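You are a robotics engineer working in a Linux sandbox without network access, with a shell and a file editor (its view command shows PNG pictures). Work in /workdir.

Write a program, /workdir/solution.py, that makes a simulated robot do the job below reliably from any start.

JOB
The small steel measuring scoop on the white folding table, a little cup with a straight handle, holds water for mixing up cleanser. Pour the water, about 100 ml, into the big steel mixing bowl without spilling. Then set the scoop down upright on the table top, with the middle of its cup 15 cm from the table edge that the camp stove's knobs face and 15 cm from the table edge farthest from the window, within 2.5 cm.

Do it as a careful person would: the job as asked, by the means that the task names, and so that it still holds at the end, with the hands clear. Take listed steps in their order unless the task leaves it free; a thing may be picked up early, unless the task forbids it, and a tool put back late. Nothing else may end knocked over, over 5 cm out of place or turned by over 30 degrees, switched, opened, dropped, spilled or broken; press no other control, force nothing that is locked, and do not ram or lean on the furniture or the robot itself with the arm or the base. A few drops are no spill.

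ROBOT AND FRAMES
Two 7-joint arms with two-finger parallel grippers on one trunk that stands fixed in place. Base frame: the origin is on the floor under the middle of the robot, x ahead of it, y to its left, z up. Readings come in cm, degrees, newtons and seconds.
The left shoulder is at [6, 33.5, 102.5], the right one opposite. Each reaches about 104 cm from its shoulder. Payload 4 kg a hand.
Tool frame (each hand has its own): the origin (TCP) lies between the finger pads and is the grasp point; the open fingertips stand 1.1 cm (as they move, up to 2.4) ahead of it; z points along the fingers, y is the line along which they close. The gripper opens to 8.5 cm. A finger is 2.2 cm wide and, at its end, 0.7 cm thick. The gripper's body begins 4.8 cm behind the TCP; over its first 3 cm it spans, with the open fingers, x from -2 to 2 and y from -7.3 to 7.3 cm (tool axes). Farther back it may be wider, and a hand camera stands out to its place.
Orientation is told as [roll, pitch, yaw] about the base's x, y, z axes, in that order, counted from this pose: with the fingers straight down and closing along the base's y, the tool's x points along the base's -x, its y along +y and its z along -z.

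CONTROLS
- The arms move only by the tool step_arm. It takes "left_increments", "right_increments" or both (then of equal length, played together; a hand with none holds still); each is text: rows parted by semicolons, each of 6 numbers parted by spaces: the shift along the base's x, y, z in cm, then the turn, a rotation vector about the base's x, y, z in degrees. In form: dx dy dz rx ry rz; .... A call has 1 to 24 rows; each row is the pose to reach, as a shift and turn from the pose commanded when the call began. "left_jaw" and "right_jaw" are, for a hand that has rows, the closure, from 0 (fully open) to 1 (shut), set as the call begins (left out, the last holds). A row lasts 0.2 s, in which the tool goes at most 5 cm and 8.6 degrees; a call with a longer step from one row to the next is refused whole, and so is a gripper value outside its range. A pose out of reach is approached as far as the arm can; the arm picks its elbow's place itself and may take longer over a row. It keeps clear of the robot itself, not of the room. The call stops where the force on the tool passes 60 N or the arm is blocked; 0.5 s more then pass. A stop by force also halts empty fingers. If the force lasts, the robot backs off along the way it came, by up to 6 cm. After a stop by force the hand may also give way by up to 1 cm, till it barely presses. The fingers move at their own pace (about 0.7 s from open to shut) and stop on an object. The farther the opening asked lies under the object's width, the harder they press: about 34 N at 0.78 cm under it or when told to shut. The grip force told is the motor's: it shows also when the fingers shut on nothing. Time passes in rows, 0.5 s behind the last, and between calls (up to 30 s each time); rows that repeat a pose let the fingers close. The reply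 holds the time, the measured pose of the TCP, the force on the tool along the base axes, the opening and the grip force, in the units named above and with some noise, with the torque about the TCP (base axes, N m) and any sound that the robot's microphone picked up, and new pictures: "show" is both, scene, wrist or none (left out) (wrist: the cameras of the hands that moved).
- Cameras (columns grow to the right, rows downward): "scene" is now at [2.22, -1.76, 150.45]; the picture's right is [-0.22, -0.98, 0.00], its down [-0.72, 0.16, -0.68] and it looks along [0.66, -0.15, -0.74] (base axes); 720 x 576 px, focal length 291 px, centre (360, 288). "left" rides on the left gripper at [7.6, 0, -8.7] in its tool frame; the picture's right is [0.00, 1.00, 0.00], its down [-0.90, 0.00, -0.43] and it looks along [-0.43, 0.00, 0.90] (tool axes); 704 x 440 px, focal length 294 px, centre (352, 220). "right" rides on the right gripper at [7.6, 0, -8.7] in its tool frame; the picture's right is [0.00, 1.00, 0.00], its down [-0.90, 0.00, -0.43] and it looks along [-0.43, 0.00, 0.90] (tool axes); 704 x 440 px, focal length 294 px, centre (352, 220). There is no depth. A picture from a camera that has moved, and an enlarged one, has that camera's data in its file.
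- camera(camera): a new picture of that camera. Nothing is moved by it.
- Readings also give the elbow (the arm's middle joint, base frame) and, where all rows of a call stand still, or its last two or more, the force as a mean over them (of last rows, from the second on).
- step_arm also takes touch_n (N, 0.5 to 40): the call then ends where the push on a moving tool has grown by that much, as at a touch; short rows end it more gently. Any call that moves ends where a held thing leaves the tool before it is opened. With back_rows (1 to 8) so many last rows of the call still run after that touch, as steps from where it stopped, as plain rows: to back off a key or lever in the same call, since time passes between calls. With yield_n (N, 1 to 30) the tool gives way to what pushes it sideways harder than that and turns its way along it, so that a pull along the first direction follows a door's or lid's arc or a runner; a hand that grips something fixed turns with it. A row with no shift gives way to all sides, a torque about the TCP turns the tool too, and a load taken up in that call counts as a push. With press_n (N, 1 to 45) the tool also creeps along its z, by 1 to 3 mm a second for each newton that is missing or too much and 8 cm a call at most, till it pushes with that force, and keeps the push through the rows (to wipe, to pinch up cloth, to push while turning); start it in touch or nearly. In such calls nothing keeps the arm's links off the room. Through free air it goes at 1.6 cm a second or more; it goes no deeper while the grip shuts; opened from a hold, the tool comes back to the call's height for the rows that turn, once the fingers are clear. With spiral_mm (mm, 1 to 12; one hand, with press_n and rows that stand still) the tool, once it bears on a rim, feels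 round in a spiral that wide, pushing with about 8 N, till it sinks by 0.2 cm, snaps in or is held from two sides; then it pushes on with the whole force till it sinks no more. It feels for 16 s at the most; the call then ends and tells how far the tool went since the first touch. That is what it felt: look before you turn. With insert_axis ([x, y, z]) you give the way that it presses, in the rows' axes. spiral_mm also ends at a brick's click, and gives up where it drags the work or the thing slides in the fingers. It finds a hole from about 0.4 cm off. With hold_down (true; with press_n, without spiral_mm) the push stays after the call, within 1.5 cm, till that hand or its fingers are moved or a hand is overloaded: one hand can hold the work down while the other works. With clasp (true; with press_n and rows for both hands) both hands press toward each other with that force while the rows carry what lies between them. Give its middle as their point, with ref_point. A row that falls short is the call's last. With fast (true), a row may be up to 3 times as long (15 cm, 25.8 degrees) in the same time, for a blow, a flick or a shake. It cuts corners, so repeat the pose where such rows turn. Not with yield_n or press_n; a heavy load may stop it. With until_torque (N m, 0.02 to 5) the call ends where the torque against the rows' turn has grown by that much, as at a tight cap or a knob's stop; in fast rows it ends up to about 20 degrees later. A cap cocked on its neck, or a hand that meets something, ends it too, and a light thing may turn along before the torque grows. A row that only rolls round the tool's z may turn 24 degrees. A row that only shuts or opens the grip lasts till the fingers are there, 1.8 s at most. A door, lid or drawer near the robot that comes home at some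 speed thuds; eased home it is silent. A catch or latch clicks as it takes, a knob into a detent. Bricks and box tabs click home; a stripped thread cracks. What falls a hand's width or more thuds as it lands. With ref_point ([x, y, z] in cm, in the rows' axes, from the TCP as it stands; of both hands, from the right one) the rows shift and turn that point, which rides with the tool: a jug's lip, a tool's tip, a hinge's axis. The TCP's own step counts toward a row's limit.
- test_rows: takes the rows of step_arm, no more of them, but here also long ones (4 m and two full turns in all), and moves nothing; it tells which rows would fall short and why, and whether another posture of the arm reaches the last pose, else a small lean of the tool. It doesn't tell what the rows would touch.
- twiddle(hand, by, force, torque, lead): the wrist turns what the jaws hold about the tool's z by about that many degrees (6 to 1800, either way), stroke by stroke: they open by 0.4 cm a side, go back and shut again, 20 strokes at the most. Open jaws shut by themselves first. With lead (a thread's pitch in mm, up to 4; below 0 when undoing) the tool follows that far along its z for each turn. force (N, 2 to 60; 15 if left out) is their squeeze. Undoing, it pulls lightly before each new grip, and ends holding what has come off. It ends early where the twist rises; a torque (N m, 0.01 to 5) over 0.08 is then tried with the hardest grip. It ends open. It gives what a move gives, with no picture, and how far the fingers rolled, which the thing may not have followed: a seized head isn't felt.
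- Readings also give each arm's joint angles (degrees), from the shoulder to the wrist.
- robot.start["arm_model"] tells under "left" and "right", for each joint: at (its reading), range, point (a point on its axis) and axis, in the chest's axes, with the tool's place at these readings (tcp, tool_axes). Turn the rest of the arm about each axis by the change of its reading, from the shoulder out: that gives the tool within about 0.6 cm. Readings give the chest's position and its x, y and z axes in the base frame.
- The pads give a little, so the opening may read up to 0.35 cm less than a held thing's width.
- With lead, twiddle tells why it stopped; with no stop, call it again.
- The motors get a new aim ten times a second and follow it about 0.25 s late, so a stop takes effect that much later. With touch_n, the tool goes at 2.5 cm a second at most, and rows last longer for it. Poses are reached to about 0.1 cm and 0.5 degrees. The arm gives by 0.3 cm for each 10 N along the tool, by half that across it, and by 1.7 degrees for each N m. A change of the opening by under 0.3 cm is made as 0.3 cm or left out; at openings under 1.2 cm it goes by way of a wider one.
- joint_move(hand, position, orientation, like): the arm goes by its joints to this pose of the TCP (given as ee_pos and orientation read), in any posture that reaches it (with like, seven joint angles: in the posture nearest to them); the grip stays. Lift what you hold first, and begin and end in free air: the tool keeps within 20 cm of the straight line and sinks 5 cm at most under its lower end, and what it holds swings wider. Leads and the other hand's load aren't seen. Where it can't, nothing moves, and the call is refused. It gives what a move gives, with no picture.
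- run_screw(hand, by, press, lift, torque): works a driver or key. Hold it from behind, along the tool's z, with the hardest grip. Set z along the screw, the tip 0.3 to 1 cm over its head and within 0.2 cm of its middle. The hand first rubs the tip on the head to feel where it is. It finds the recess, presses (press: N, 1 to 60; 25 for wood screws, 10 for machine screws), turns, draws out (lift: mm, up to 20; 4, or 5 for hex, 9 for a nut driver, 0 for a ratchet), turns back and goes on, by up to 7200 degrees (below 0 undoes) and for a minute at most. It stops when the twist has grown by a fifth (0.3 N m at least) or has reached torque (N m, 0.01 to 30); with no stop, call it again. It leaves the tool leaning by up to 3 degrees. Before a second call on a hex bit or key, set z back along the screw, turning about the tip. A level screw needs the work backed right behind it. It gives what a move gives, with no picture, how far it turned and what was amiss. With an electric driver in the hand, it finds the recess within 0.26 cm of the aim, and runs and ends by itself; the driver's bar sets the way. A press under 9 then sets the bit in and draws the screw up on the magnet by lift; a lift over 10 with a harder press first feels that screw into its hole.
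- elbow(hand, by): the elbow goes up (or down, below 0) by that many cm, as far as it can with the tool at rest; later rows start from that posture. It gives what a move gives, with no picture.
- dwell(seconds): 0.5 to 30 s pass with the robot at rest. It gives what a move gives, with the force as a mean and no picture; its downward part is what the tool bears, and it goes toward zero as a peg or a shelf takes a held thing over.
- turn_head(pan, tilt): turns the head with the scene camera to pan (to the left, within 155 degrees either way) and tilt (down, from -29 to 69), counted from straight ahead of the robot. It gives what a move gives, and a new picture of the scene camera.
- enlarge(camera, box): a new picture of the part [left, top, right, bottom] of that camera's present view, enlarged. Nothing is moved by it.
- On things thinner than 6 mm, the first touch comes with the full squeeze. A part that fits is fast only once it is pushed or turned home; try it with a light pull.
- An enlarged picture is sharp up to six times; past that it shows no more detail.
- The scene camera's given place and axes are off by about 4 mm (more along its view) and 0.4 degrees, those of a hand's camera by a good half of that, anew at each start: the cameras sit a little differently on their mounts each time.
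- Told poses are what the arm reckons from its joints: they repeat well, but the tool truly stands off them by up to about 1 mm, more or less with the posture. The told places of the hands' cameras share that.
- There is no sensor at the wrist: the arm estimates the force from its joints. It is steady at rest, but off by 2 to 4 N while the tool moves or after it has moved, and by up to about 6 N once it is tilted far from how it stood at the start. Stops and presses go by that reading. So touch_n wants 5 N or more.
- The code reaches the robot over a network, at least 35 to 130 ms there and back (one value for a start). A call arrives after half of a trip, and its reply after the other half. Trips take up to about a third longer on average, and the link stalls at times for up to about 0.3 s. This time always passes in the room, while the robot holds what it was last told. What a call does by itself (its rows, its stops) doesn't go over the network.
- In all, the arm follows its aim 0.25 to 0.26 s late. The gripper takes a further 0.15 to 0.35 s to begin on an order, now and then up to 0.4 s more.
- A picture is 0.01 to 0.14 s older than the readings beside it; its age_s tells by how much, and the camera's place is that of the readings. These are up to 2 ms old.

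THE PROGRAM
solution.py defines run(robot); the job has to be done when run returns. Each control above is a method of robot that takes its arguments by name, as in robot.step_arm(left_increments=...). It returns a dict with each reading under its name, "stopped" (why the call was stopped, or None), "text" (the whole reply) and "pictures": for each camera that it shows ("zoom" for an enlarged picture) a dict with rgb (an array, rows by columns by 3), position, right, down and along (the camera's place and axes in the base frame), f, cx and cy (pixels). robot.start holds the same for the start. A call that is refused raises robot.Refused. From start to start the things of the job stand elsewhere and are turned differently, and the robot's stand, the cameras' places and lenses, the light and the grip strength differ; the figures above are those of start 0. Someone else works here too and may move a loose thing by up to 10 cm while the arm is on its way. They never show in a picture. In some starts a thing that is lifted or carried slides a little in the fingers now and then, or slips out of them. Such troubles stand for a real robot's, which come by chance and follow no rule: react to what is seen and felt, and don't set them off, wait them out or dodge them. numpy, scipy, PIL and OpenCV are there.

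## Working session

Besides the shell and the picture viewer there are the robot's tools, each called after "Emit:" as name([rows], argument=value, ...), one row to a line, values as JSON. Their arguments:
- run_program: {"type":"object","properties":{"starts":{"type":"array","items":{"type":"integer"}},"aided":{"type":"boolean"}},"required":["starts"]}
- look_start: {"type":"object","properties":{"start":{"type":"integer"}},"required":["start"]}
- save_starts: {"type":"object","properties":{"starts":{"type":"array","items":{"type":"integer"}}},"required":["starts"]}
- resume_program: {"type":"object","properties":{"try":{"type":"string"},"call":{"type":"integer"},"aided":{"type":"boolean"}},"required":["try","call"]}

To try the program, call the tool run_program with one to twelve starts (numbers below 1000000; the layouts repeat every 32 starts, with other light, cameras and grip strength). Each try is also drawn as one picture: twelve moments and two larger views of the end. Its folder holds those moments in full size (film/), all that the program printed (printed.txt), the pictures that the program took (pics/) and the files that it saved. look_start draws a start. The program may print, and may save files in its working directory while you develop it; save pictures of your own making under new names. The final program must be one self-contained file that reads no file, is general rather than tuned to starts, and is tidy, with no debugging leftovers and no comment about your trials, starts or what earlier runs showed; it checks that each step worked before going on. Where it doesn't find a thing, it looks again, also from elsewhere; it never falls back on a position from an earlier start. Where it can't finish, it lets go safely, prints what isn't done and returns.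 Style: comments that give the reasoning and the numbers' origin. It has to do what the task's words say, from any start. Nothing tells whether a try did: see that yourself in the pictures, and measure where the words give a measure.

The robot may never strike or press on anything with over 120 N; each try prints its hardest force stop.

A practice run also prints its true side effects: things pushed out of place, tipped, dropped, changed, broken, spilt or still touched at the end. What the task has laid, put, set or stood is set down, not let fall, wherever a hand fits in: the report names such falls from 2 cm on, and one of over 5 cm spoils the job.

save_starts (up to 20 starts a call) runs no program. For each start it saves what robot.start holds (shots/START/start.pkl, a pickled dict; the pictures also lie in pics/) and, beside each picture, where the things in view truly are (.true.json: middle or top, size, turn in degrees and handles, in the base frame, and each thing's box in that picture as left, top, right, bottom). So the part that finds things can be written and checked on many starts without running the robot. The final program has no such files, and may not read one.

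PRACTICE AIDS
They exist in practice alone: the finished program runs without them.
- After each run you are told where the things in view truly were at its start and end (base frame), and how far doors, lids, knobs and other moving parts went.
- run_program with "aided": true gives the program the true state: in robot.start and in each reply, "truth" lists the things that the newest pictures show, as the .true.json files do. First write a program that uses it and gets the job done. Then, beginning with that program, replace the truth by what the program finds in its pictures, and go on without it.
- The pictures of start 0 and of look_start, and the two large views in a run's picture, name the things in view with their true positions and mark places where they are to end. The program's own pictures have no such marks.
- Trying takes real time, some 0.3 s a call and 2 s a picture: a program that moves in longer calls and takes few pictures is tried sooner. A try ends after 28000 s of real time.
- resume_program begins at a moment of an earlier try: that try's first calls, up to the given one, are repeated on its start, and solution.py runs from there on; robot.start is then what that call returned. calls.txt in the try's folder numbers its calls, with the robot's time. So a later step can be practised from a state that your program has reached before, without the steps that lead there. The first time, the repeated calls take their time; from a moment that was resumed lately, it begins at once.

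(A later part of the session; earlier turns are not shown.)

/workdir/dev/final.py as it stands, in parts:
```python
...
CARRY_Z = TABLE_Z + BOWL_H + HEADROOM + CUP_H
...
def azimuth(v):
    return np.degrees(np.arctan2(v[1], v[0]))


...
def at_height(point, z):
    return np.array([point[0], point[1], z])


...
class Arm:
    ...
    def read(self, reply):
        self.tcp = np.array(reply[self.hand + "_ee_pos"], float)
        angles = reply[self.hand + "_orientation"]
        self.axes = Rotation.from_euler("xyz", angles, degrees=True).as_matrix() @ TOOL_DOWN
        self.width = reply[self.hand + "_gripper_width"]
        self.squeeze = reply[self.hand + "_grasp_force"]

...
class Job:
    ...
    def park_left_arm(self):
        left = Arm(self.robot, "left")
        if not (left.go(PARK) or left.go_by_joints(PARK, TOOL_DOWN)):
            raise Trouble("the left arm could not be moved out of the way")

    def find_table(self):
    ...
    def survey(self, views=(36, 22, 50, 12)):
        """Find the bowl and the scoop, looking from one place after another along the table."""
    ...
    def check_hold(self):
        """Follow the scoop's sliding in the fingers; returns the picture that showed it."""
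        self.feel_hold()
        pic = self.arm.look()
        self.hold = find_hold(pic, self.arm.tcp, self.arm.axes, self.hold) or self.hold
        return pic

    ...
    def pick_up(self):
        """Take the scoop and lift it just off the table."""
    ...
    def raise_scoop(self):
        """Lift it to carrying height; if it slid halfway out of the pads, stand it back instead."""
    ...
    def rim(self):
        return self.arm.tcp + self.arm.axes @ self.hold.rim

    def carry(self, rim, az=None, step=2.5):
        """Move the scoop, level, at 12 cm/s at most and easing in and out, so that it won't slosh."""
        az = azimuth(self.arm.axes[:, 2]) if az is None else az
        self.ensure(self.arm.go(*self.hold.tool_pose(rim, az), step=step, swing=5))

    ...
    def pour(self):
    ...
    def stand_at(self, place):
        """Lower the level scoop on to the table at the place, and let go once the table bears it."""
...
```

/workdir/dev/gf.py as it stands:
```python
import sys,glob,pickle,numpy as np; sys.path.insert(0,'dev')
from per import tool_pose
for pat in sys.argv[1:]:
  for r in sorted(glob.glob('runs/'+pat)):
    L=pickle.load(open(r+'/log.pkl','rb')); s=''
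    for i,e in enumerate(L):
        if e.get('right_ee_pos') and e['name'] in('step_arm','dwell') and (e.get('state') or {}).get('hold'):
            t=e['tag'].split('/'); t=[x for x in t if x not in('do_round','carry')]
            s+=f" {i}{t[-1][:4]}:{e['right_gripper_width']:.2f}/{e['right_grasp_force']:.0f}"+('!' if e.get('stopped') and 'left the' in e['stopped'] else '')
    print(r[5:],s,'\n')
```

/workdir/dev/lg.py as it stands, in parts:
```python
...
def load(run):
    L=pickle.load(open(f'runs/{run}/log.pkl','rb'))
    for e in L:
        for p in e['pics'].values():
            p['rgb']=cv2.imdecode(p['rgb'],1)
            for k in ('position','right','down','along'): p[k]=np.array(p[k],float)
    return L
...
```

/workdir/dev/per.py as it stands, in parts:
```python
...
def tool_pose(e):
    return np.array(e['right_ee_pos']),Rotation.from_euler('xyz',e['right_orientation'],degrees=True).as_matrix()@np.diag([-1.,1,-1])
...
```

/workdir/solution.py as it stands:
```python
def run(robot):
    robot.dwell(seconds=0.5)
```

Emit:
resume_program(try="019_start4", call=39)

```text
start 4: the program ran to its end; ended at 79 s after 1 calls; force stops 0; side effects: measuring cup was dropped, not set down; measuring cup was let fall 10 cm into its place; picture: runs/023_start4/film.png
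truly, at the start (base frame, cm): measuring cup middle [47.7, 4.8, 76.6], turned 135.0 degrees; steel mixing bowl middle [70.4, -19.7, 77.9], turned -141.0 degrees; glass pot lid middle [72.3, 30.9, 103.9], turned -97.0 degrees; left burner knob middle [64.8, 15.4, 78.8], turned to 0.0 degrees (shut 0.0, open 160.0); stock pot middle [72.4, 30.7, 92.0], turned -45.0 degrees; berry skin middle [45.6, -2.3, 74.2], turned -5.0 degrees; left wind shield middle [62.5, 47.4, 90.1], turned to 0.0 degrees (shut 90.0, open 0.0); igniter button middle [71.4, 9.2, 79.2], slid to -0.0 (shut 0.0, open 0.6); stove grate middle [79.4, 23.8, 81.4], turned -45.0 degrees
truly, at the end (base frame, cm): measuring cup middle [65.5, -15.5, 77.0], turned 66.0 degrees; steel mixing bowl middle [70.3, -19.7, 77.9], turned -141.0 degrees; shop towel middle [77.6, -19.9, 74.0], its own corners [[59.3, -19.2, 74.0], [78.4, -38.3, 74.2], [96.0, -20.6, 74.1], [76.9, -1.5, 74.1]], 100% lying open; berry skin middle [45.6, -2.3, 74.2], turned -5.0 degrees; right burner knob middle [77.6, 2.6, 78.8], turned to 0.0 degrees (shut 0.0, open 160.0); igniter button middle [71.4, 9.2, 79.2], slid to -0.0 (shut 0.0, open 0.6); left burner knob middle [64.8, 15.4, 78.8], turned to 0.0 degrees (shut 0.0, open 160.0); left wind shield middle [62.5, 47.4, 90.1], turned to 0.0 degrees (shut 90.0, open 0.0)
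truly, parts that move: left burner knob turns from 0 (shut) to 160 (open) degrees: 0 at the start, 0 to 0 on the way, 0 at the end; left wind shield turns from 90 (shut) to 0 (open) degrees: 0 at the start, 0 to 0 on the way, 0 at the end; igniter button slides from 0 (shut) to 6 (open) mm: -0 at the start, -0 to -0 on the way, -0 at the end; right burner knob turns from 0 (shut) to 160 (open) degrees: 0 at the start, 0 to 0 on the way, 0 at the end; right wind shield turns from 90 (shut) to 0 (open) degrees: 0 at the start, 0 to 0 on the way, 0 at the end
```

```bash
cd /workdir && for r in $(ls runs | cut -c1-3 | sort -u); do f=$(ls -d runs/${r}_* | head -1); echo "$r n=$(ls -d runs/${r}_* | wc -l) starts: $(ls -d runs/${r}_* | sed 's/.*start//' | tr '\n' ' ') | $(grep -m1 -E '^GRIP' $f/solution.py) | log: $(ls $f | grep -c log.pkl)"; done; python3 dev/an.py 019 | cut -c1-140; python3 dev/gf.py '019_*' | cut -c1-420
```

```text
002 n=1 starts: 8  |  | log: 0
003 n=1 starts: 0  |  | log: 0
004 n=2 starts: 0 12  |  | log: 0
005 n=2 starts: 12 16  |  | log: 0
006 n=1 starts: 8  |  | log: 0
007 n=6 starts: 0 1 10 14 2 7  |  | log: 1
008 n=3 starts: 10 3 8  | GRIP = np.array([0.3, 0.0, 2.5]) | log: 1
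009 n=12 starts: 11 12 13 15 16 17 18 19 4 5 6 9  | GRIP = np.array([0.3, 0.0, 2.5]) | log: 1
010 n=1 starts: 4  |  | log: 0
011 n=1 starts: 4  |  | log: 0
012 n=1 starts: 4  |  | log: 0
013 n=1 starts: 4  |  | log: 0
014 n=1 starts: 4  | GRIP = np.array([0.3, 0.0, 2.5]) | log: 0
015 n=1 starts: 4  | GRIP = np.array([0.3, 0.0, 2.5]) | log: 0
016 n=1 starts: 4  | GRIP = np.array([0.3, 0.0, 2.5]) | log: 0
017 n=1 starts: 4  | GRIP = np.array([0.3, 0.0, 2.5]) | log: 0
018 n=1 starts: 4  | GRIP = np.array([0.3, 0.0, 2.5]) | log: 0
019 n=12 starts: 13 32 33 34 35 36 37 38 39 4 45 6  | GRIP = np.array([0.3, 0.0, 2.5]) | log: 1
020 n=1 starts: 4  | GRIP = np.array([0.3, 0.0, 2.5]) | log: 1
021 n=12 starts: 40 41 42 43 44 46 47 48 49 50 51 64  | GRIP = np.array([0.3, 0.0, 2.5]) | log: 1
022 n=1 starts: 38  |  | log: 0
023 n=1 starts: 4  |  | log: 0
019_start13 t 93.7 goal err 0.2 tilt 0 slide (0.1, 2) grip (59, 155) |  14.9  15.2  The water is in the bowl. 
019_start32 t 92.7 goal err 0.4 tilt 0 slide (0.1, 1) grip (63, 154) |  15.1  14.9  The water is in the bowl. 
019_start33 t 93.5 goal err 0.3 tilt 0 slide (0.1, 3) grip (54, 55) |  15.1  15.1  The water is in the bowl. 
019_start34 t 90.3 goal err 0.3 tilt 0 slide (0.1, 1) grip (55, 55) |  15.1  14.9  The water is in the bowl. 
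019_start35 t 94.7 goal err 0.5 tilt 0 slide (0.2, 0) grip (55, 54) |  15.0  14.8  The water is in the bowl. 
019_start36 t 94.2 goal err 0.5 tilt 0 slide (0.2, -1) grip (55, 54) |  15.1  14.9  The water is in the bowl. 
019_start37 t 91.2 goal err 0.7 tilt 0 slide (0.1, 4) grip (54, 55) |  14.9  14.8  The water is in the bowl. 
019_start38 t 160.1 goal err 0.2 tilt 0 slide (12.6, 0) grip (64, 154) |  15.1  15.2  The scoop slipped out of the fingers 2 time(s); water 
     20 do_round/raise_scoop/carry STOP stopped in row 21 (right hand): the held thing left the tool; the commanded pose is now th
     43 do_round/raise_scoop/carry STOP stopped in row 15 (right hand): the held thing left the tool; the commanded pose is now th
019_start39 t 95.0 goal err 0.3 tilt 0 slide (0.1, 2) grip (64, 154) |  14.9  15.2  The water is in the bowl. 
019_start4 t 92.5 goal err 34.9 tilt 0 slide (11.1, -1) grip (54, 54) | Stopped: no upright scoop was found The scoop slipped out of the fin
     34 do_round/pour STOP stopped in row 5 (right hand): the held thing left the tool; the commanded pose is now the
019_start45 t 90.9 goal err 0.2 tilt 0 slide (0.5, 4) grip (60, 155) |  15.2  15.0  The water is in the bowl. 
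019_start6 t 94.2 goal err 0.4 tilt 0 slide (0.2, 2) grip (65, 154) |  14.9  15.0  The water is in the bowl. 
019_start13  16tigh:7.75/19 18pick:7.75/19 20rais:7.75/19 22go_o:7.75/18 25pour:7.75/18 26pour:7.75/17 27pour:7.75/18 28pour:7.75/18 29pour:7.75/18 31pour:7.75/17 32pour:7.75/18 33pour:7.75/18 34pour:7.75/17 36set_:7.75/18 38stan:7.75/18 40stan:7.75/18 42stan:7.75/18 43let_:8.53/0 

019_start32  16tigh:7.79/18 18pick:7.79/18 20rais:7.79/19 22go_o:7.79/18 25pour:7.79/19 26pour:7.75/18 27pour:7.75/17 28pour:7.75/17 29pour:7.75/17 31pour:7.75/17 32pour:7.75/17 33pour:7.75/17 34pour:7.75/17 36set_:7.75/17 38stan:7.75/17 40stan:7.75/16 42stan:7.75/17 43let_:8.51/0 

019_start33  16tigh:7.71/18 18pick:7.71/18 20rais:7.77/19 22go_o:7.77/19 25pour:7.77/19 26pour:7.71/18 27pour:7.71/17 28pour:7.71/17 29pour:7.71/17 31pour:7.71/17 32pour:7.71/17 33pour:7.71/18 34pour:7.71/17 36set_:7.71/17 38stan:7.71/17 40stan:7.71/17 42stan:7.77/17 43let_:8.52/0 

019_start34  15tigh:7.68/18 17pick:7.68/18 19rais:7.68/18 21go_o:7.68/18 24pour:7.68/17 25pour:7.68/17 26pour:7.68/17 27pour:7.68/17 28pour:7.68/17 30pour:7.68/17 31pour:7.68/17 32pour:7.68/17 33pour:7.68/17 35set_:7.68/17 37stan:7.68/18 39stan:7.68/16 41stan:7.68/17 42let_:8.52/0 

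019_start35  16tigh:7.72/19 18pick:7.72/18 20rais:7.72/19 22go_o:7.72/19 25pour:7.72/19 26pour:7.72/19 27pour:7.72/18 28pour:7.72/18 29pour:7.72/17 31pour:7.72/18 32pour:7.72/18 33pour:7.72/18 34pour:7.72/18 36set_:7.72/18 38stan:7.72/18 40stan:7.72/18 42stan:7.72/17 43let_:8.53/0 

019_start36  16tigh:7.71/18 18pick:7.71/17 20rais:7.71/17 22go_o:7.71/18 25pour:7.71/18 26pour:7.71/17 27pour:7.71/16 28pour:7.71/17 29pour:7.71/17 31pour:7.71/17 32pour:7.71/17 33pour:7.71/17 34pour:7.71/17 36set_:7.71/17 38stan:7.71/17 40stan:7.71/17 42stan:7.71/17 43let_:8.52/0 

019_start37  16tigh:7.72/18 18pick:7.72/18 20rais:7.72/18 22go_o:7.72/19 25pour:7.72/19 26pour:7.72/18 27pour:7.72/17 28pour:7.72/18 29pour:7.72/18 31pour:7.72/18 32pour:7.72/18 33pour:7.72/18 34pour:7.72/18 36set_:7.72/18 38stan:7.72/18 40stan:7.72/18 42stan:7.75/18 43let_:8.53/0 

019_start38  16tigh:7.77/18 18pick:7.77/18 20rais:7.37/0! 21ensu:7.37/0 22tigh:7.04/0 23tigh:6.75/0 24let_:8.51/0 39tigh:7.81/18 41pick:7.77/18 43rais:7.33/0! 44ensu:7.33/0 45tigh:7.00/0 46let_:8.51/0 61tigh:7.81/18 63pick:7.77/18 65rais:7.77/18 67go_o:7.77/17 70pour:7.77/17 71pour:7.72/18 72pour:7.77/18 73pour:7.77/18 74pour:7.77/18 76pour:7.77/17 77pour:7.77/18 78pour:7.77/17 79pour:7.77/17 81set_:7.68/17 83stan:7.

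019_start39  16tigh:7.81/19 18pick:7.74/19 20rais:7.74/19 22go_o:7.74/18 25pour:7.74/19 26pour:7.74/18 27pour:7.74/18 28pour:7.74/18 29pour:7.74/17 31pour:7.74/18 32pour:7.74/18 33pour:7.74/18 34pour:7.74/18 36set_:7.74/18 38stan:7.74/18 40stan:7.74/18 42stan:7.74/18 43let_:8.51/0 

019_start4  16tigh:7.72/21 18pick:7.72/20 20rais:7.72/20 22go_o:7.68/19 25pour:7.68/20 26pour:7.68/19 27pour:7.68/18 28pour:7.68/19 29pour:7.68/18 31pour:7.68/19 32pour:7.68/19 33pour:7.52/14 34pour:7.44/0! 35ensu:7.44/0 36tigh:7.16/0 37tigh:6.84/0 38let_:8.53/0 

019_start45  16tigh:7.76/19 18pick:7.76/20 20rais:7.76/20 22go_o:7.72/18 25pour:7.72/18 26pour:7.72/18 27pour:7.72/17 28pour:7.72/17 29pour:7.72/17 31pour:7.72/17 32pour:7.72/16 33pour:7.72/17 34pour:7.72/16 36set_:7.68/18 38stan:7.68/18 40stan:7.68/18 42stan:7.68/18 43let_:8.50/0 

019_start6  16tigh:7.72/6 17tigh:7.80/20 19pick:7.76/21 21rais:7.76/20 23go_o:7.76/20 26pour:7.76/21 27pour:7.76/20 28pour:7.76/21 29pour:7.76/20 30pour:7.76/20 32pour:7.76/21 33pour:7.76/21 34pour:7.76/21 35pour:7.76/21 37set_:7.76/20 39stan:7.76/20 41stan:7.76/20 43stan:7.76/20 44let_:8.52/0 
grep: runs/002_start8/solution.py: No such file or directory
```

```bash
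cd /workdir && cat > dev/tmp2.py <<'E'
import sys,pickle,numpy as np; sys.path.insert(0,'dev')
from per import tool_pose
for r,rng in (('021_start43',list(range(16,29))+list(range(46,65))),('021_start50',range(16,35)),('019_start4',range(16,36)),('021_start48',range(16,43)),('021_start41',range(16,43))):
    L=pickle.load(open('runs/'+r+'/log.pkl','rb')); print(r)
    for i in rng:
        e=L[i]
        if e['name'] not in('step_arm','dwell'): continue
        p,R=tool_pose(e); c=e['T']['measuring cup']
        # next picture's truth
        h=np.array(c['handles'][0]); m=np.array(c['centre'])
        print(i,e['tag'].split('/')[-1][:8].ljust(8),'w %.2f f %.0f'%(e['right_gripper_width'],e['right_grasp_force']),'F',e['right_force'],'mid',np.round(R.T@(m-p),1),'hdl',np.round(R.T@(h-p),1),'tilt',c['tilt'],'J',np.round(e['right_joint angles']).astype(int))
E
python3 dev/tmp2.py
```

```text
021_start43
16 tighten  w 7.70 f 18 F [-1.1, -0.6, 0.8] mid [ 2.2 -3.6  1.8] hdl [ 5.9 -7.5  1.4] tilt 0 J [  9  60 -34  89  -4  16  61]
18 carry    w 7.70 f 18 F [-3.0, -0.1, -2.1] mid [ 2.2 -3.5  1.8] hdl [ 5.9 -7.5  1.4] tilt 1 J [  8  58 -34  89  -4  17  61]
20 carry    w 7.70 f 18 F [-1.5, 1.0, -3.0] mid [ 2.2 -3.5  1.7] hdl [ 5.9 -7.5  1.4] tilt 1 J [  7  50 -36  88  -5  25  58]
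22 carry    w 7.62 f 16 F [1.6, -0.1, -2.1] mid [ 2.  -3.4  1.8] hdl [ 5.6 -7.5  1.9] tilt 5 J [ 13  38   1 104 -25   2  25]
25 pour     w 7.62 f 17 F [-0.8, 0.0, -1.2] mid [ 2.1 -3.5  1.8] hdl [ 5.7 -7.5  1.9] tilt 1 J [ 16  41   0 102 -26  -4  24]
26 pour     w 7.62 f 19 F [-0.9, 1.3, -1.9] mid [ 1.9 -3.4  1.8] hdl [ 5.6 -7.5  2. ] tilt 47 J [ 15  46  14  79 -48  42  -5]
27 pour     w 7.44 f 0 F [-0.3, 1.6, 0.0] mid [ 2.4  3.6 10.5] hdl [ 6.6  0.3 10.3] tilt 10 J [  8  48   9  79 -58  44  -7]
28 pour     w 7.44 f 0 F [0.0, 1.5, -0.2] mid [ 2.6  3.6 10.6] hdl [ 6.8  0.2 10.3] tilt 9 J [  8  48   9  79 -58  44  -7]
46 tighten  w 7.70 f 17 F [0.0, -1.0, 1.1] mid [1.1 4.1 0.7] hdl [ 3.   9.  -0.5] tilt 7 J [-16  71 -38  69 -14  37  91]
48 carry    w 7.70 f 18 F [-0.7, 0.0, -2.5] mid [1.  4.  0.7] hdl [ 3.1  8.9 -0.4] tilt 9 J [-18  71 -40  69 -15  37  92]
50 carry    w 7.70 f 18 F [-1.8, 0.8, -1.8] mid [1.  4.  0.6] hdl [ 3.   8.9 -0.5] tilt 12 J [-20  66 -43  69 -16  41  90]
52 carry    w 7.70 f 18 F [0.0, -0.5, -0.7] mid [1.  4.1 0.7] hdl [ 3.1  9.  -0.5] tilt 3 J [ -5  40 -25 112 -54 -17  62]
55 pour     w 7.70 f 18 F [1.8, -0.6, -0.9] mid [1.  4.1 0.6] hdl [ 3.1  9.  -0.5] tilt 5 J [ -6  43 -24 104 -50 -13  62]
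56 pour     w 7.70 f 18 F [1.6, -0.8, -1.2] mid [1.  4.1 0.6] hdl [ 3.   9.  -0.4] tilt 40 J [ 40  49  42  83 -24  32  58]
57 pour     w 7.55 f 32 F [4.2, -2.0, -1.4] mid [1.3 4.2 0.4] hdl [ 3.5  9.  -0.8] tilt 77 J [58 62 58 91 -8 13 64]
58 pour     w 7.55 f 31 F [5.2, -2.4, -1.7] mid [1.3 4.2 0.5] hdl [ 3.4  9.  -0.9] tilt 105 J [ 72  83  75 106  -8 -17  62]
59 pour     w 7.58 f 31 F [5.2, -2.3, -1.7] mid [1.3 4.2 0.5] hdl [ 3.4  9.  -0.8] tilt 104 J [ 72  83  75 106  -8 -17  62]
61 pour     w 7.58 f 31 F [3.9, -2.2, -1.8] mid [1.4 4.2 0.5] hdl [ 3.5  9.  -0.8] tilt 104 J [ 71  82  74 106  -8 -17  62]
62 pour     w 7.55 f 31 F [2.0, -0.9, 0.9] mid [1.3 4.1 0.4] hdl [ 3.5  8.9 -0.8] tilt 35 J [ 37  47  39  84 -27  31  57]
63 pour     w 8.10 f 2 F [0.1, -1.1, 1.5] mid [-4.5  3.8  8.3] hdl [-0.5  7.4  8.8] tilt 0 J [ -7  44 -25 104 -52 -15  65]
64 ensure   w 7.40 f 0 F [0.7, -1.0, 0.8] mid [-4.5  3.8  8.3] hdl [-0.5  7.5  8.7] tilt 0 J [ -7  44 -25 104 -52 -14  65]
021_start50
16 tighten  w 7.72 f 17 F [2.5, 0.4, 0.9] mid [ 2.2 -3.5  1.7] hdl [ 5.8 -7.4  1.3] tilt 0 J [ 12  55 -32 101 -19   6  72]
18 carry    w 7.72 f 16 F [2.9, 1.3, -0.3] mid [ 2.2 -3.5  1.7] hdl [ 5.8 -7.5  1.4] tilt 2 J [ 10  55 -34 102 -18   6  73]
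20 carry    w 7.72 f 17 F [1.4, 0.7, -0.6] mid [ 2.1 -3.4  1.7] hdl [ 5.9 -7.4  1.4] tilt 2 J [ 11  44 -32 102 -23  15  72]
22 carry    w 7.68 f 19 F [0.3, -0.6, -0.8] mid [ 1.7 -3.5  1.9] hdl [ 5.3 -7.5  2.3] tilt 9 J [ 18  43   8  94 -40   9  38]
25 pour     w 7.68 f 19 F [-0.4, -2.1, -0.7] mid [ 1.7 -3.4  1.8] hdl [ 5.3 -7.4  2.2] tilt 2 J [ 10  47  -9  94 -39 -11  41]
26 pour     w 7.68 f 19 F [1.9, 0.0, -1.0] mid [ 1.7 -3.5  1.8] hdl [ 5.4 -7.4  2.2] tilt 44 J [ 24  52  29  69 -58  46  -5]
27 pour     w 7.68 f 18 F [2.2, 0.1, 0.4] mid [ 1.7 -3.4  1.8] hdl [ 5.3 -7.5  2.3] tilt 80 J [  9  55  16  74 -85  49  -8]
28 pour     w 7.64 f 20 F [1.1, 1.7, 0.5] mid [ 2.  -3.4  1.7] hdl [ 5.6 -7.4  2.1] tilt 106 J [   0   58    3   90 -123   55   15]
29 pour     w 7.64 f 20 F [1.2, 1.6, 0.5] mid [ 2.  -3.4  1.7] hdl [ 5.6 -7.4  2.1] tilt 106 J [   0   58    3   90 -123   55   15]
31 pour     w 7.64 f 21 F [1.5, 1.3, 0.3] mid [ 1.9 -3.4  1.7] hdl [ 5.6 -7.4  2.1] tilt 106 J [   0   57    3   90 -122   55   14]
32 pour     w 7.56 f 41 F [1.1, -1.0, 1.1] mid [ 2.4 -3.4  1.5] hdl [ 6.  -7.5  1.7] tilt 36 J [ 26  52  29  70 -54  44  -1]
33 pour     w 7.40 f 0 F [0.7, 0.4, 0.2] mid [-3.7 -1.6  9. ] hdl [ 1.1 -3.3 10.8] tilt 5 J [  9  47 -11  94 -43 -12  47]
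34 ensure   w 7.44 f 0 F [0.6, 0.2, 0.4] mid [-4.1 -1.7  8.9] hdl [ 0.8 -3.6 10.6] tilt 0 J [  9  47 -11  94 -43 -12  47]
019_start4
16 tighten  w 7.72 f 21 F [-0.4, -0.6, 1.5] mid [ 2.3 -3.4  1.8] hdl [ 6.  -7.4  1.3] tilt 0 J [ -1  55 -36 106 -14   8  77]
18 carry    w 7.72 f 20 F [-1.2, -0.7, -1.3] mid [ 2.3 -3.5  1.8] hdl [ 6.  -7.4  1.4] tilt 1 J [ -2  54 -37 106 -14   8  77]
20 carry    w 7.72 f 20 F [-0.5, -0.4, -2.8] mid [ 2.3 -3.5  1.8] hdl [ 6.  -7.4  1.3] tilt 1 J [ -3  41 -38 103 -16  22  70]
22 carry    w 7.68 f 19 F [0.0, 0.6, -1.2] mid [ 2.4 -3.5  1.8] hdl [ 6.  -7.6  1.5] tilt 1 J [ 10  29  -2 116 -40  -1  40]
25 pour     w 7.68 f 20 F [-0.6, -0.1, -1.1] mid [ 2.4 -3.5  1.8] hdl [ 5.9 -7.6  1.5] tilt 1 J [ 16  35   1 110 -42  -2  39]
26 pour     w 7.68 f 19 F [0.0, -0.6, -2.3] mid [ 2.3 -3.6  1.8] hdl [ 5.8 -7.7  1.5] tilt 45 J [ 20  42  25  88 -59  49   4]
27 pour     w 7.68 f 18 F [0.3, -1.2, -0.9] mid [ 2.2 -3.7  1.8] hdl [ 5.8 -7.7  1.5] tilt 80 J [  1  48  12  99 -95  57  14]
28 pour     w 7.68 f 19 F [0.3, 1.3, 1.1] mid [ 2.2 -3.6  1.9] hdl [ 5.7 -7.8  1.5] tilt 108 J [  -7   54    3  114 -127   77   32]
29 pour     w 7.68 f 18 F [0.2, 1.2, 1.1] mid [ 2.2 -3.6  1.8] hdl [ 5.7 -7.7  1.5] tilt 108 J [  -7   54    3  114 -127   76   32]
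31 pour     w 7.68 f 19 F [0.0, 0.7, 1.2] mid [ 2.2 -3.6  1.8] hdl [ 5.7 -7.7  1.5] tilt 108 J [  -7   54    3  115 -127   77   32]
32 pour     w 7.68 f 19 F [0.9, -0.8, -0.7] mid [ 2.4 -3.6  1.8] hdl [ 5.9 -7.7  1.4] tilt 38 J [ 22  40  26  89 -53  46   5]
33 pour     w 7.52 f 14 F [0.5, 0.0, 0.2] mid [ 2.8 -3.6  1.8] hdl [ 6.3 -7.7  1.5] tilt 2 J [ 16  35   1 110 -49  -2  46]
34 pour     w 7.44 f 0 F [-0.9, 0.3, -0.2] mid [-3.3 -4.  11.3] hdl [ 0.5 -7.9 11.1] tilt 0 J [ 11  31  -3 114 -47  -2  47]
35 ensure   w 7.44 f 0 F [-1.2, -0.1, -0.4] mid [-3.3 -4.  11.3] hdl [ 0.5 -8.  11.1] tilt 0 J [ 11  31  -2 114 -47  -2  47]
021_start48
16 tighten  w 7.75 f 18 F [0.1, -1.3, -0.4] mid [ 2.1 -3.5  1.6] hdl [ 5.7 -7.5  1.2] tilt 0 J [ -6  60 -36  90  -6  22  76]
18 carry    w 7.75 f 18 F [1.2, -0.9, -3.8] mid [ 2.  -3.5  1.5] hdl [ 5.7 -7.4  1.1] tilt 1 J [ -7  59 -37  90  -7  23  76]
20 carry    w 7.75 f 18 F [0.3, -1.2, -2.4] mid [ 2.1 -3.4  1.5] hdl [ 5.7 -7.4  1.2] tilt 1 J [ -7  50 -38  89  -8  31  71]
22 carry    w 7.75 f 18 F [-0.2, -0.3, -2.2] mid [ 2.1 -3.3  1.6] hdl [ 5.7 -7.3  1.3] tilt 1 J [ 12  40   5  98 -30   7  28]
25 pour     w 7.75 f 18 F [1.2, 0.4, -3.4] mid [ 2.1 -3.3  1.6] hdl [ 5.8 -7.4  1.3] tilt 0 J [ 20  44  13  90 -30  13  23]
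26 pour     w 7.75 f 17 F [-0.1, -0.1, -2.0] mid [ 2.2 -3.4  1.6] hdl [ 5.9 -7.3  1.3] tilt 46 J [ 10  52  17  64 -48  56 -11]
27 pour     w 7.75 f 17 F [1.7, -0.6, -2.5] mid [ 2.3 -3.3  1.5] hdl [ 6.  -7.4  1.2] tilt 82 J [ -6  56   0  78 -83  50  -2]
28 pour     w 7.75 f 17 F [2.3, 0.8, -1.8] mid [ 2.4 -3.4  1.5] hdl [ 6.1 -7.4  1.1] tilt 108 J [ -16   60  -12   96 -124   59   29]
29 pour     w 7.75 f 17 F [1.2, -1.0, -2.0] mid [ 2.4 -3.4  1.5] hdl [ 6.1 -7.4  1.1] tilt 108 J [ -16   60  -12   96 -124   59   29]
31 pour     w 7.75 f 17 F [2.5, 0.6, -3.1] mid [ 2.4 -3.4  1.4] hdl [ 6.  -7.4  1.1] tilt 108 J [ -15   60  -12   96 -125   59   30]
32 pour     w 7.75 f 17 F [-1.0, 0.0, -1.1] mid [ 2.2 -3.4  1.5] hdl [ 5.9 -7.3  1.3] tilt 40 J [ 13  52  17  64 -43  54  -9]
33 pour     w 7.75 f 17 F [-0.7, 1.4, -2.3] mid [ 2.1 -3.3  1.6] hdl [ 5.8 -7.3  1.3] tilt 0 J [ 20  44  13  90 -29  13  22]
34 pour     w 7.75 f 17 F [0.5, 1.1, -1.8] mid [ 2.1 -3.4  1.6] hdl [ 5.7 -7.4  1.3] tilt 1 J [ 12  40   5  98 -28   7  27]
36 carry    w 7.75 f 17 F [0.2, -0.6, -3.4] mid [ 2.1 -3.4  1.6] hdl [ 5.7 -7.3  1.3] tilt 2 J [ 47  37   0 105 -25   1  25]
38 carry    w 7.75 f 17 F [0.0, -0.7, -3.3] mid [ 2.  -3.4  1.6] hdl [ 5.7 -7.3  1.3] tilt 2 J [ 42  44  -7 106 -28  -8  31]
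40 carry    w 7.75 f 17 F [0.2, -0.9, -2.0] mid [ 2.  -3.4  1.5] hdl [ 5.7 -7.3  1.3] tilt 2 J [ 41  48  -9 106 -26 -12  30]
42 stand_at w 7.75 f 17 F [0.9, -1.2, -0.3] mid [ 1.9 -3.3  1.6] hdl [ 5.7 -7.2  1.4] tilt 0 J [ 40  50 -11 106 -25 -14  30]
021_start41
16 tighten  w 7.78 f 16 F [0.0, -0.2, 0.3] mid [-3.2 -1.7 -1.8] hdl [-5.8 -3.8 -6.1] tilt 0 J [ 55  51  26 100  19  18 -79]
18 carry    w 7.78 f 16 F [1.2, -0.5, -4.1] mid [-3.2 -1.8 -1.8] hdl [-5.8 -3.8 -6.1] tilt 0 J [ 55  49  26 100  20  19 -78]
20 carry    w 7.78 f 16 F [2.3, -0.9, -3.6] mid [-3.2 -1.7 -1.7] hdl [-5.9 -3.8 -6.1] tilt 0 J [ 54  40  25  97  19  30 -73]
22 carry    w 7.78 f 16 F [-0.7, 0.0, -0.4] mid [-3.2 -1.8 -1.8] hdl [-5.9 -3.8 -6.1] tilt 2 J [  2  40 -12  97  28  14 -24]
25 pour     w 7.78 f 17 F [1.2, -1.8, -2.1] mid [-3.2 -1.8 -1.8] hdl [-5.9 -3.8 -6.1] tilt 2 J [  6  42 -10  90  27  17 -26]
26 pour     w 7.78 f 16 F [-0.1, 1.0, -0.9] mid [-3.2 -1.8 -1.7] hdl [-5.8 -3.8 -6. ] tilt 44 J [-11  54 -29  66  -4  47 -35]
27 pour     w 7.78 f 16 F [3.1, 0.6, 1.7] mid [-3.2 -1.7 -1.8] hdl [-5.9 -3.8 -6.1] tilt 80 J [-34  67 -52  81 -27  22 -29]
28 pour     w 7.78 f 16 F [0.9, -3.2, 0.4] mid [-3.2 -1.7 -1.8] hdl [-5.8 -3.8 -6. ] tilt 107 J [-48 104 -90 100 -20 -14 -14]
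29 pour     w 7.78 f 16 F [1.4, -2.8, 0.5] mid [-3.2 -1.7 -1.8] hdl [-5.8 -3.8 -6.1] tilt 107 J [-48 104 -90 100 -20 -14 -14]
31 pour     w 7.78 f 15 F [2.7, -1.2, 0.8] mid [-3.2 -1.7 -1.8] hdl [-5.8 -3.8 -6.1] tilt 107 J [-48 105 -91 100 -19 -14 -14]
32 pour     w 7.78 f 15 F [3.1, -2.5, 1.7] mid [-3.2 -1.7 -1.8] hdl [-5.8 -3.8 -6.1] tilt 38 J [ -8  52 -25  66  -2  48 -32]
33 pour     w 7.78 f 16 F [1.6, -1.1, -0.7] mid [-3.3 -1.8 -1.8] hdl [-5.9 -3.8 -6. ] tilt 2 J [  7  42  -8  91  25  16 -24]
34 pour     w 7.78 f 16 F [2.3, 1.0, -0.8] mid [-3.2 -1.8 -1.8] hdl [-5.9 -3.8 -6. ] tilt 2 J [  2  40 -11  96  25  13 -21]
36 carry    w 7.78 f 16 F [1.0, 0.1, -0.6] mid [-3.2 -1.8 -1.7] hdl [-5.8 -3.8 -6.1] tilt 1 J [ 40  34 -10 107  31  10 -29]
38 carry    w 7.78 f 16 F [1.7, -1.1, 0.1] mid [-3.2 -1.7 -1.8] hdl [-5.9 -3.8 -6.1] tilt 0 J [ 46  40  -1 109  32   1 -30]
40 carry    w 7.78 f 15 F [0.6, -1.7, -1.0] mid [-3.2 -1.8 -1.8] hdl [-5.9 -3.8 -6.1] tilt 0 J [ 48  43   2 110  31  -3 -30]
42 stand_at w 7.78 f 16 F [-0.5, -1.1, 0.5] mid [-3.3 -1.7 -1.8] hdl [-5.9 -3.7 -6.1] tilt 0 J [ 50  46   4 110  30  -6 -30]
```

```bash
cd /workdir && cat > dev/stress.py <<'E'

# ---- dev only: repeated carries and pours with one grip
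def _work(self):
    self.park_left_arm(); self.find_table(); self.survey()
    self.pick_up(); self.raise_scoop()
    home=self.rim(); az0=azimuth(self.arm.axes[:,2])
    try:
        for k in range(CYCLES):
            self.pour()
            self.carry(at_height(home,CARRY_Z),az0); self.check_hold()
    except Dropped:
        print('DROPPED in cycle',k); return
    print('survived'); self.stand_at(home)
Job.work=_work
Job.report=lambda self: None
E
cat > dev/sa.py <<'E'
import sys,glob,pickle,numpy as np; sys.path.insert(0,'dev')
from per import tool_pose
for r in sorted(glob.glob('runs/'+sys.argv[1]+'*')):
    L=pickle.load(open(r+'/log.pkl','rb')); print(r,open(r+'/printed.txt').read().strip()[:100]); last=None; n=0
    for i,e in enumerate(L):
        if e['name'] not in('step_arm','dwell') or not (e.get('state') or {}).get('hold'): continue
        p,R=tool_pose(e); c=e['T']['measuring cup']
        h=R.T@(np.array(c['handles'][0])-p); m=R.T@(np.array(c['centre'])-p)
        v=np.r_[m,h,e['right_gripper_width']*5,e['right_grasp_force']/10]; n+=1
        if last is None or abs(v-last).max()>0.42 or len(sys.argv)>2:
            print('  ',i,'t%.0f'%e['t'],e['tag'].split('/')[-2:],'w %.2f f %.0f'%(e['right_gripper_width'],e['right_grasp_force']),'mid',np.round(m,1),'hdl',np.round(h,1),'tilt',c['tilt'],(e.get('stopped') or '')[:18]); last=v
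E
(cat dev/final.py; echo "CYCLES=5"; cat dev/stress.py dev/wrap.py) > solution.py; grep -n "jaw" runs/009_start4/solution.py; python3 dev/gf.py '009_*' | cut -c1-330
```

```text
545:    def set_jaw(self, closure):
546:        self.play([(self.tcp, self.axes)] * 3, **{self.hand + "_jaw": closure})
685:                self.arm.set_jaw(1.0)
779:        self.arm.set_jaw(0.0)
802:            self.arm.set_jaw(0.0)
009_start11  16pick:7.80/27 18pick:7.80/26 20pick:7.80/27 21go_o:7.80/26 24pour:7.80/27 25pour:7.80/27 26pour:7.80/26 27pour:7.80/25 28pour:7.80/25 30pour:7.80/26 31pour:7.80/25 32pour:7.80/26 33pour:7.80/25 35set_:7.80/26 37set_:7.80/26 39set_:7.80/25 40lowe:7.80/26 41lowe:8.53/0 

009_start12  16pick:7.80/30 18pick:7.80/31 20pick:7.80/30 21go_o:7.80/31 24pour:7.68/28 25pour:7.68/28 26pour:7.68/27 27pour:7.68/27 28pour:7.68/27 30pour:7.68/27 31pour:7.68/26 32pour:7.68/27 33pour:7.68/26 35set_:7.68/26 37set_:7.68/27 39set_:7.68/26 40lowe:7.68/26 41lowe:8.51/0 

009_start13  

009_start15  16pick:7.80/41 18pick:7.75/41 20pick:7.75/40 21go_o:7.67/37 24pour:7.67/37 25pour:7.67/36 26pour:7.67/35 27pour:7.67/35 28pour:7.67/36 30pour:7.67/36 31pour:7.67/35 32pour:7.67/34 33pour:7.67/36 35set_:7.67/35 37set_:7.67/35 39set_:7.67/35 40lowe:7.67/35 41lowe:8.53/0 

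009_start16  16pick:7.78/24 18pick:7.78/24 20pick:7.78/24 21go_o:7.78/23 24pour:7.78/24 25pour:7.78/24 26pour:7.78/23 27pour:7.78/23 28pour:7.78/23 30pour:7.78/23 31pour:7.67/21 32pour:7.67/21 33pour:7.67/21 35set_:7.67/20 37set_:7.67/21 39set_:7.67/21 40lowe:7.67/21 41lowe:8.53/0 

009_start17  16pick:7.67/38 18pick:7.67/38 20pick:7.59/36 21go_o:7.53/32 22go_o:7.53/32 25pour:7.53/33 26pour:7.48/38 27pour:7.48/37 28pour:7.48/38 29pour:7.48/37 31pour:7.48/37 32pour:7.48/38 33pour:7.48/38 34pour:7.48/38 36set_:7.45/36 38set_:7.45/36 40set_:7.45/35 41lowe:7.45/36 42lowe:8.51/0 

009_start18  16pick:7.76/32 18pick:7.76/32 20pick:7.76/32 21go_o:7.76/31 24pour:7.76/32 25pour:7.76/32 26pour:7.76/31 27pour:7.76/31 28pour:7.76/31 30pour:7.76/30 31pour:7.76/30 32pour:7.76/30 33pour:7.76/30 35set_:7.76/30 37set_:7.76/30 39set_:7.76/30 40lowe:7.76/30 41lowe:8.51/0 

009_start19  16pick:7.75/42 18pick:7.75/42 20pick:7.75/42 21go_o:7.75/42 24pour:7.75/42 25pour:7.75/41 26pour:7.75/40 27pour:7.75/40 28pour:7.75/40 30pour:7.75/40 31pour:7.75/40 32pour:7.75/40 33pour:7.75/40 35set_:7.75/40 37set_:7.75/40 39set_:7.75/40 40lowe:7.75/40 41lowe:8.53/0 

009_start4  16pick:7.68/36 18pick:7.68/36 20pick:0.00/2! 36pick:7.72/36 38pick:7.72/36 40pick:7.75/35 41go_o:7.75/34 44pour:7.75/34 45pour:7.75/34 46pour:7.75/32 47pour:7.75/33 48pour:7.75/33 50pour:7.75/33 51pour:7.68/31 52pour:7.65/36 53pour:7.65/36 55set_:4.67/3! 56lowe:0.00/29 57lowe:0.00/29 58lowe:0.00/29 59lowe:0.00/28 60l

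009_start5  16pick:7.68/30 18pick:7.68/30 20pick:7.68/30 21go_o:7.68/30 24pour:7.68/30 25pour:7.68/30 26pour:7.68/28 27pour:7.68/29 28pour:7.68/28 30pour:7.68/29 31pour:7.68/29 32pour:7.68/29 33pour:7.68/29 35set_:7.68/29 37set_:7.68/29 39set_:7.68/29 40lowe:7.68/29 41lowe:8.51/0 

009_start6  16pick:7.80/21 18pick:7.76/21 20pick:7.76/21 21go_o:7.76/21 24pour:7.76/21 25pour:7.76/21 26pour:7.72/19 27pour:7.72/18 28pour:7.72/19 30pour:7.72/19 31pour:7.68/18 32pour:7.68/18 33pour:7.68/18 35set_:7.68/18 37set_:7.68/18 39set_:7.68/18 40lowe:7.68/18 41lowe:8.52/0 

009_start9  16pick:7.81/21 18pick:7.81/21 20pick:7.71/20 21go_o:7.71/19 24pour:7.71/19 25pour:7.71/19 26pour:7.71/19 27pour:7.71/19 28pour:7.71/19 30pour:7.71/19 31pour:7.71/19 32pour:7.71/19 33pour:7.71/19 35set_:7.71/19 37set_:7.68/18 39set_:7.68/18 40lowe:7.68/18 41lowe:8.51/0 
```

Emit:
run_program(starts=[48,49,33,50], aided=true)

```text
start 48: the program ran to its end; ended at 258 s after 108 calls; force stops 0; side effects: none; picture: runs/024_start48/film.png
truly, at the start (base frame, cm): measuring cup middle [56.7, 0.6, 76.6], turned 135.0 degrees; steel mixing bowl middle [79.1, -20.8, 77.9], turned -45.0 degrees; berry skin middle [49.1, 1.3, 74.2], turned -5.0 degrees; left burner knob middle [68.3, 19.0, 78.8], turned to 0.0 degrees (shut 0.0, open 160.0); glass pot lid middle [75.9, 34.5, 103.9], turned -97.0 degrees; stock pot middle [75.9, 34.3, 92.0], turned -45.0 degrees; igniter button middle [74.9, 12.7, 79.2], slid to -0.0 (shut 0.0, open 0.6)
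truly, at the end (base frame, cm): measuring cup middle [56.7, 0.5, 76.6], turned 135.0 degrees; steel mixing bowl middle [79.1, -20.8, 77.9], turned -45.0 degrees; berry skin middle [49.1, 1.3, 74.2], turned -5.0 degrees; shop towel middle [81.2, -16.4, 74.0], its own corners [[62.8, -15.7, 74.1], [81.9, -34.7, 74.2], [99.6, -17.1, 74.1], [80.5, 2.0, 74.1]], 100% lying open; igniter button middle [74.9, 12.7, 79.2], slid to -0.0 (shut 0.0, open 0.6); right burner knob middle [81.1, 6.2, 78.8], turned to 0.0 degrees (shut 0.0, open 160.0); left burner knob middle [68.3, 19.0, 78.8], turned to 0.0 degrees (shut 0.0, open 160.0); stove grate middle [82.9, 27.4, 81.4], turned -45.0 degrees; camp stove middle [83.3, 26.8, 78.6], turned -45.0 degrees
truly, parts that move: left burner knob turns from 0 (shut) to 160 (open) degrees: 0 at the start, 0 to 0 on the way, 0 at the end; igniter button slides from 0 (shut) to 6 (open) mm: -0 at the start, -0 to -0 on the way, -0 at the end; right burner knob turns from 0 (shut) to 160 (open) degrees: 0 at the start, 0 to 0 on the way, 0 at the end; right wind shield turns from 90 (shut) to 0 (open) degrees: 0 at the start, 0 to 0 on the way, 0 at the end
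survived

start 49: the program ran to its end; ended at 259 s after 108 calls; force stops 0; side effects: none; picture: runs/024_start49/film.png
truly, at the start (base frame, cm): measuring cup middle [56.8, 13.4, 76.6], turned 135.0 degrees; steel mixing bowl middle [75.6, -24.4, 77.9], turned -45.0 degrees; glass pot lid middle [72.3, 30.9, 103.9], turned -97.0 degrees; stock pot middle [72.4, 30.7, 92.0], turned -45.0 degrees; left wind shield middle [62.5, 47.4, 90.1], turned to 0.0 degrees (shut 90.0, open 0.0); left burner knob middle [64.8, 15.4, 78.8], turned to 0.0 degrees (shut 0.0, open 160.0); berry skin middle [45.6, -2.3, 74.2], turned -5.0 degrees; igniter button middle [71.4, 9.2, 79.2], slid to -0.0 (shut 0.0, open 0.6); stove grate middle [79.4, 23.8, 81.4], turned -45.0 degrees; camp stove middle [79.8, 23.2, 78.6], turned -45.0 degrees; shop towel middle [77.6, -19.9, 74.0], its own corners [[59.3, -19.2, 74.1], [78.4, -38.3, 74.2], [96.0, -20.6, 74.1], [76.9, -1.5, 74.1]], 100% lying open; right burner knob middle [77.6, 2.6, 78.8], turned to 0.0 degrees (shut 0.0, open 160.0)
truly, at the end (base frame, cm): measuring cup middle [56.7, 13.5, 76.6], turned 135.0 degrees; steel mixing bowl middle [75.6, -24.4, 77.9], turned -45.0 degrees; left burner knob middle [64.8, 15.4, 78.8], turned to 0.0 degrees (shut 0.0, open 160.0); igniter button middle [71.4, 9.2, 79.2], slid to -0.0 (shut 0.0, open 0.6); berry skin middle [45.6, -2.3, 74.2], turned -5.0 degrees; right burner knob middle [77.6, 2.6, 78.8], turned to 0.0 degrees (shut 0.0, open 160.0); stove grate middle [79.4, 23.8, 81.4], turned -45.0 degrees; camp stove middle [79.8, 23.2, 78.6], turned -45.0 degrees; stock pot middle [72.4, 30.7, 92.0], turned -45.0 degrees; shop towel middle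 [77.6, -19.9, 74.0], its own corners [[59.3, -19.2, 74.1], [78.4, -38.3, 74.2], [96.0, -20.6, 74.1], [76.9, -1.5, 74.1]], 100% lying open; glass pot lid middle [72.3, 30.9, 103.9], turned -97.0 degrees; left wind shield middle [62.5, 47.4, 90.1], turned to 0.0 degrees (shut 90.0, open 0.0); right wind shield middle [101.1, 7.8, 90.5], turned to 0.0 degrees (shut 90.0, open 0.0)
truly, parts that move: left wind shield turns from 90 (shut) to 0 (open) degrees: 0 at the start, 0 to 0 on the way, 0 at the end; left burner knob turns from 0 (shut) to 160 (open) degrees: 0 at the start, 0 to 0 on the way, 0 at the end; igniter button slides from 0 (shut) to 6 (open) mm: -0 at the start, -0 to -0 on the way, -0 at the end; right burner knob turns from 0 (shut) to 160 (open) degrees: 0 at the start, 0 to 0 on the way, 0 at the end; right wind shield turns from 90 (shut) to 0 (open) degrees: 0 at the start, 0 to 0 on the way, 0 at the end; stove lid turns from 0 (shut) to 90 (open) degrees: 90 at the start, 90 to 90 on the way, 90 at the end
survived

start 33: the program ran to its end; ended at 258 s after 108 calls; force stops 0; side effects: none; picture: runs/024_start33/film.png
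truly, at the start (base frame, cm): measuring cup middle [64.5, 10.4, 76.6], turned 135.0 degrees; steel mixing bowl middle [84.2, -19.7, 77.9], turned 49.0 degrees; glass pot lid middle [79.4, 30.9, 103.9], turned -97.0 degrees; left wind shield middle [69.6, 47.4, 90.1], turned to 0.0 degrees (shut 90.0, open 0.0)
truly, at the end (base frame, cm): measuring cup middle [64.5, 10.5, 76.6], turned 134.0 degrees; steel mixing bowl middle [84.2, -19.7, 77.9], turned 49.0 degrees; igniter button middle [78.5, 9.2, 79.2], slid to -0.0 (shut 0.0, open 0.6); left burner knob middle [71.8, 15.4, 78.8], turned to 0.0 degrees (shut 0.0, open 160.0); right burner knob middle [84.6, 2.6, 78.8], turned to 0.0 degrees (shut 0.0, open 160.0); stove grate middle [86.4, 23.8, 81.4], turned -45.0 degrees; camp stove middle [86.8, 23.2, 78.6], turned -45.0 degrees; shop towel middle [84.7, -19.9, 74.0], its own corners [[66.3, -19.2, 74.1], [85.4, -38.3, 74.2], [103.1, -20.6, 74.1], [84.0, -1.5, 74.1]], 100% lying open; stock pot middle [79.4, 30.7, 92.0], turned -45.0 degrees; glass pot lid middle [79.4, 30.9, 103.9], turned -97.0 degrees; right wind shield middle [108.2, 7.8, 90.5], turned to 0.0 degrees (shut 90.0, open 0.0)
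truly, parts that move: left wind shield turns from 90 (shut) to 0 (open) degrees: 0 at the start, 0 to 0 on the way, 0 at the end; igniter button slides from 0 (shut) to 6 (open) mm: -0 at the start, -0 to -0 on the way, -0 at the end; right burner knob turns from 0 (shut) to 160 (open) degrees: 0 at the start, 0 to 0 on the way, 0 at the end; left burner knob turns from 0 (shut) to 160 (open) degrees: 0 at the start, 0 to 0 on the way, 0 at the end; right wind shield turns from 90 (shut) to 0 (open) degrees: 0 at the start, 0 to 0 on the way, 0 at the end; stove lid turns from 0 (shut) to 90 (open) degrees: 90 at the start, 90 to 90 on the way, 90 at the end
survived

start 50: the program ran to its end; ended at 74 s after 37 calls; force stops 0; side effects: measuring cup was dropped, not set down; measuring cup was let fall 10 cm into its place; picture: runs/024_start50/film.png
truly, at the start (base frame, cm): measuring cup middle [45.7, 12.7, 76.6], turned 135.0 degrees; steel mixing bowl middle [81.3, -15.7, 77.9], turned -55.0 degrees; glass pot lid middle [82.9, 34.5, 103.9], turned -97.0 degrees; left burner knob middle [75.4, 19.0, 78.8], turned to 0.0 degrees (shut 0.0, open 160.0)
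truly, at the end (base frame, cm): measuring cup middle [79.4, -10.2, 77.0], turned 29.0 degrees; steel mixing bowl middle [81.3, -15.7, 77.9], turned -55.0 degrees; shop towel middle [88.3, -16.4, 74.0], its own corners [[69.9, -15.7, 74.0], [89.0, -34.7, 74.2], [106.6, -17.1, 74.1], [87.5, 2.0, 74.1]], 100% lying open; right burner knob middle [88.2, 6.2, 78.8], turned to 0.0 degrees (shut 0.0, open 160.0); berry skin middle [56.2, 1.3, 74.2], turned -5.0 degrees; igniter button middle [82.0, 12.7, 79.2], slid to -0.0 (shut 0.0, open 0.6); berry skin middle [53.6, 0.1, 74.0], turned -4.0 degrees; left burner knob middle [75.4, 19.0, 78.8], turned to 0.0 degrees (shut 0.0, open 160.0); lid middle [111.2, -23.6, 82.9], turned -55.0 degrees; stove grate middle [90.0, 27.4, 81.4], turned -45.0 degrees; right wind shield middle [111.7, 11.4, 90.5], turned to 0.0 degrees (shut 90.0, open 0.0); camp stove middle [90.4, 26.8, 78.6], turned -45.0 degrees
truly, parts that move: left burner knob turns from 0 (shut) to 160 (open) degrees: 0 at the start, 0 to 0 on the way, 0 at the end; igniter button slides from 0 (shut) to 6 (open) mm: -0 at the start, -0 to -0 on the way, -0 at the end; right burner knob turns from 0 (shut) to 160 (open) degrees: 0 at the start, 0 to 0 on the way, 0 at the end; right wind shield turns from 90 (shut) to 0 (open) degrees: 0 at the start, 0 to 0 on the way, 0 at the end
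DROPPED in cycle 0
```

```bash
cd /workdir && python3 dev/sa.py 024
```

```text
runs/024_start33 survived
   16 t28 ['pick_up', 'tighten'] w 7.71 f 18 mid [ 2.2 -3.5  1.7] hdl [ 5.8 -7.4  1.3] tilt 0 
   107 t255 ['stand_at', 'let_go'] w 8.52 f 0 mid [ 2.1 -3.5  1.7] hdl [ 5.8 -7.5  1.3] tilt 0 
runs/024_start48 survived
   16 t28 ['pick_up', 'tighten'] w 7.75 f 18 mid [ 2.1 -3.5  1.6] hdl [ 5.7 -7.5  1.2] tilt 0 
   107 t255 ['stand_at', 'let_go'] w 8.53 f 0 mid [ 1.9 -3.4  1.7] hdl [ 5.5 -7.5  1.5] tilt 0 
runs/024_start49 survived
   16 t26 ['pick_up', 'tighten'] w 7.72 f 17 mid [ 2.1 -3.4  1.6] hdl [ 5.8 -7.5  1.3] tilt 0 
   107 t256 ['stand_at', 'let_go'] w 8.53 f 0 mid [ 2.1 -3.4  1.7] hdl [ 5.8 -7.4  1.4] tilt 0 
runs/024_start50 DROPPED in cycle 0
   16 t28 ['pick_up', 'tighten'] w 7.68 f 17 mid [ 2.3 -3.4  1.7] hdl [ 6.  -7.5  1.4] tilt 0 
   33 t68 ['_work', 'pour'] w 7.60 f 21 mid [ 2.5 -3.5  1.4] hdl [ 6.1 -7.5  1.3] tilt 39 
   34 t70 ['_work', 'pour'] w 7.44 f 0 mid [-1.9 -2.1  9.8] hdl [ 3.2 -3.8 10.5] tilt 0 stopped in row 10 
   36 t72 ['feel_hold', 'tighten'] w 7.16 f 0 mid [-1.9 -2.2  9.8] hdl [ 3.2 -3.9 10.5] tilt 0 
   37 t74 ['feel_hold', 'tighten'] w 6.84 f 0 mid [-1.9 -2.1  9.8] hdl [ 3.2 -3.9 10.5] tilt 0 
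```

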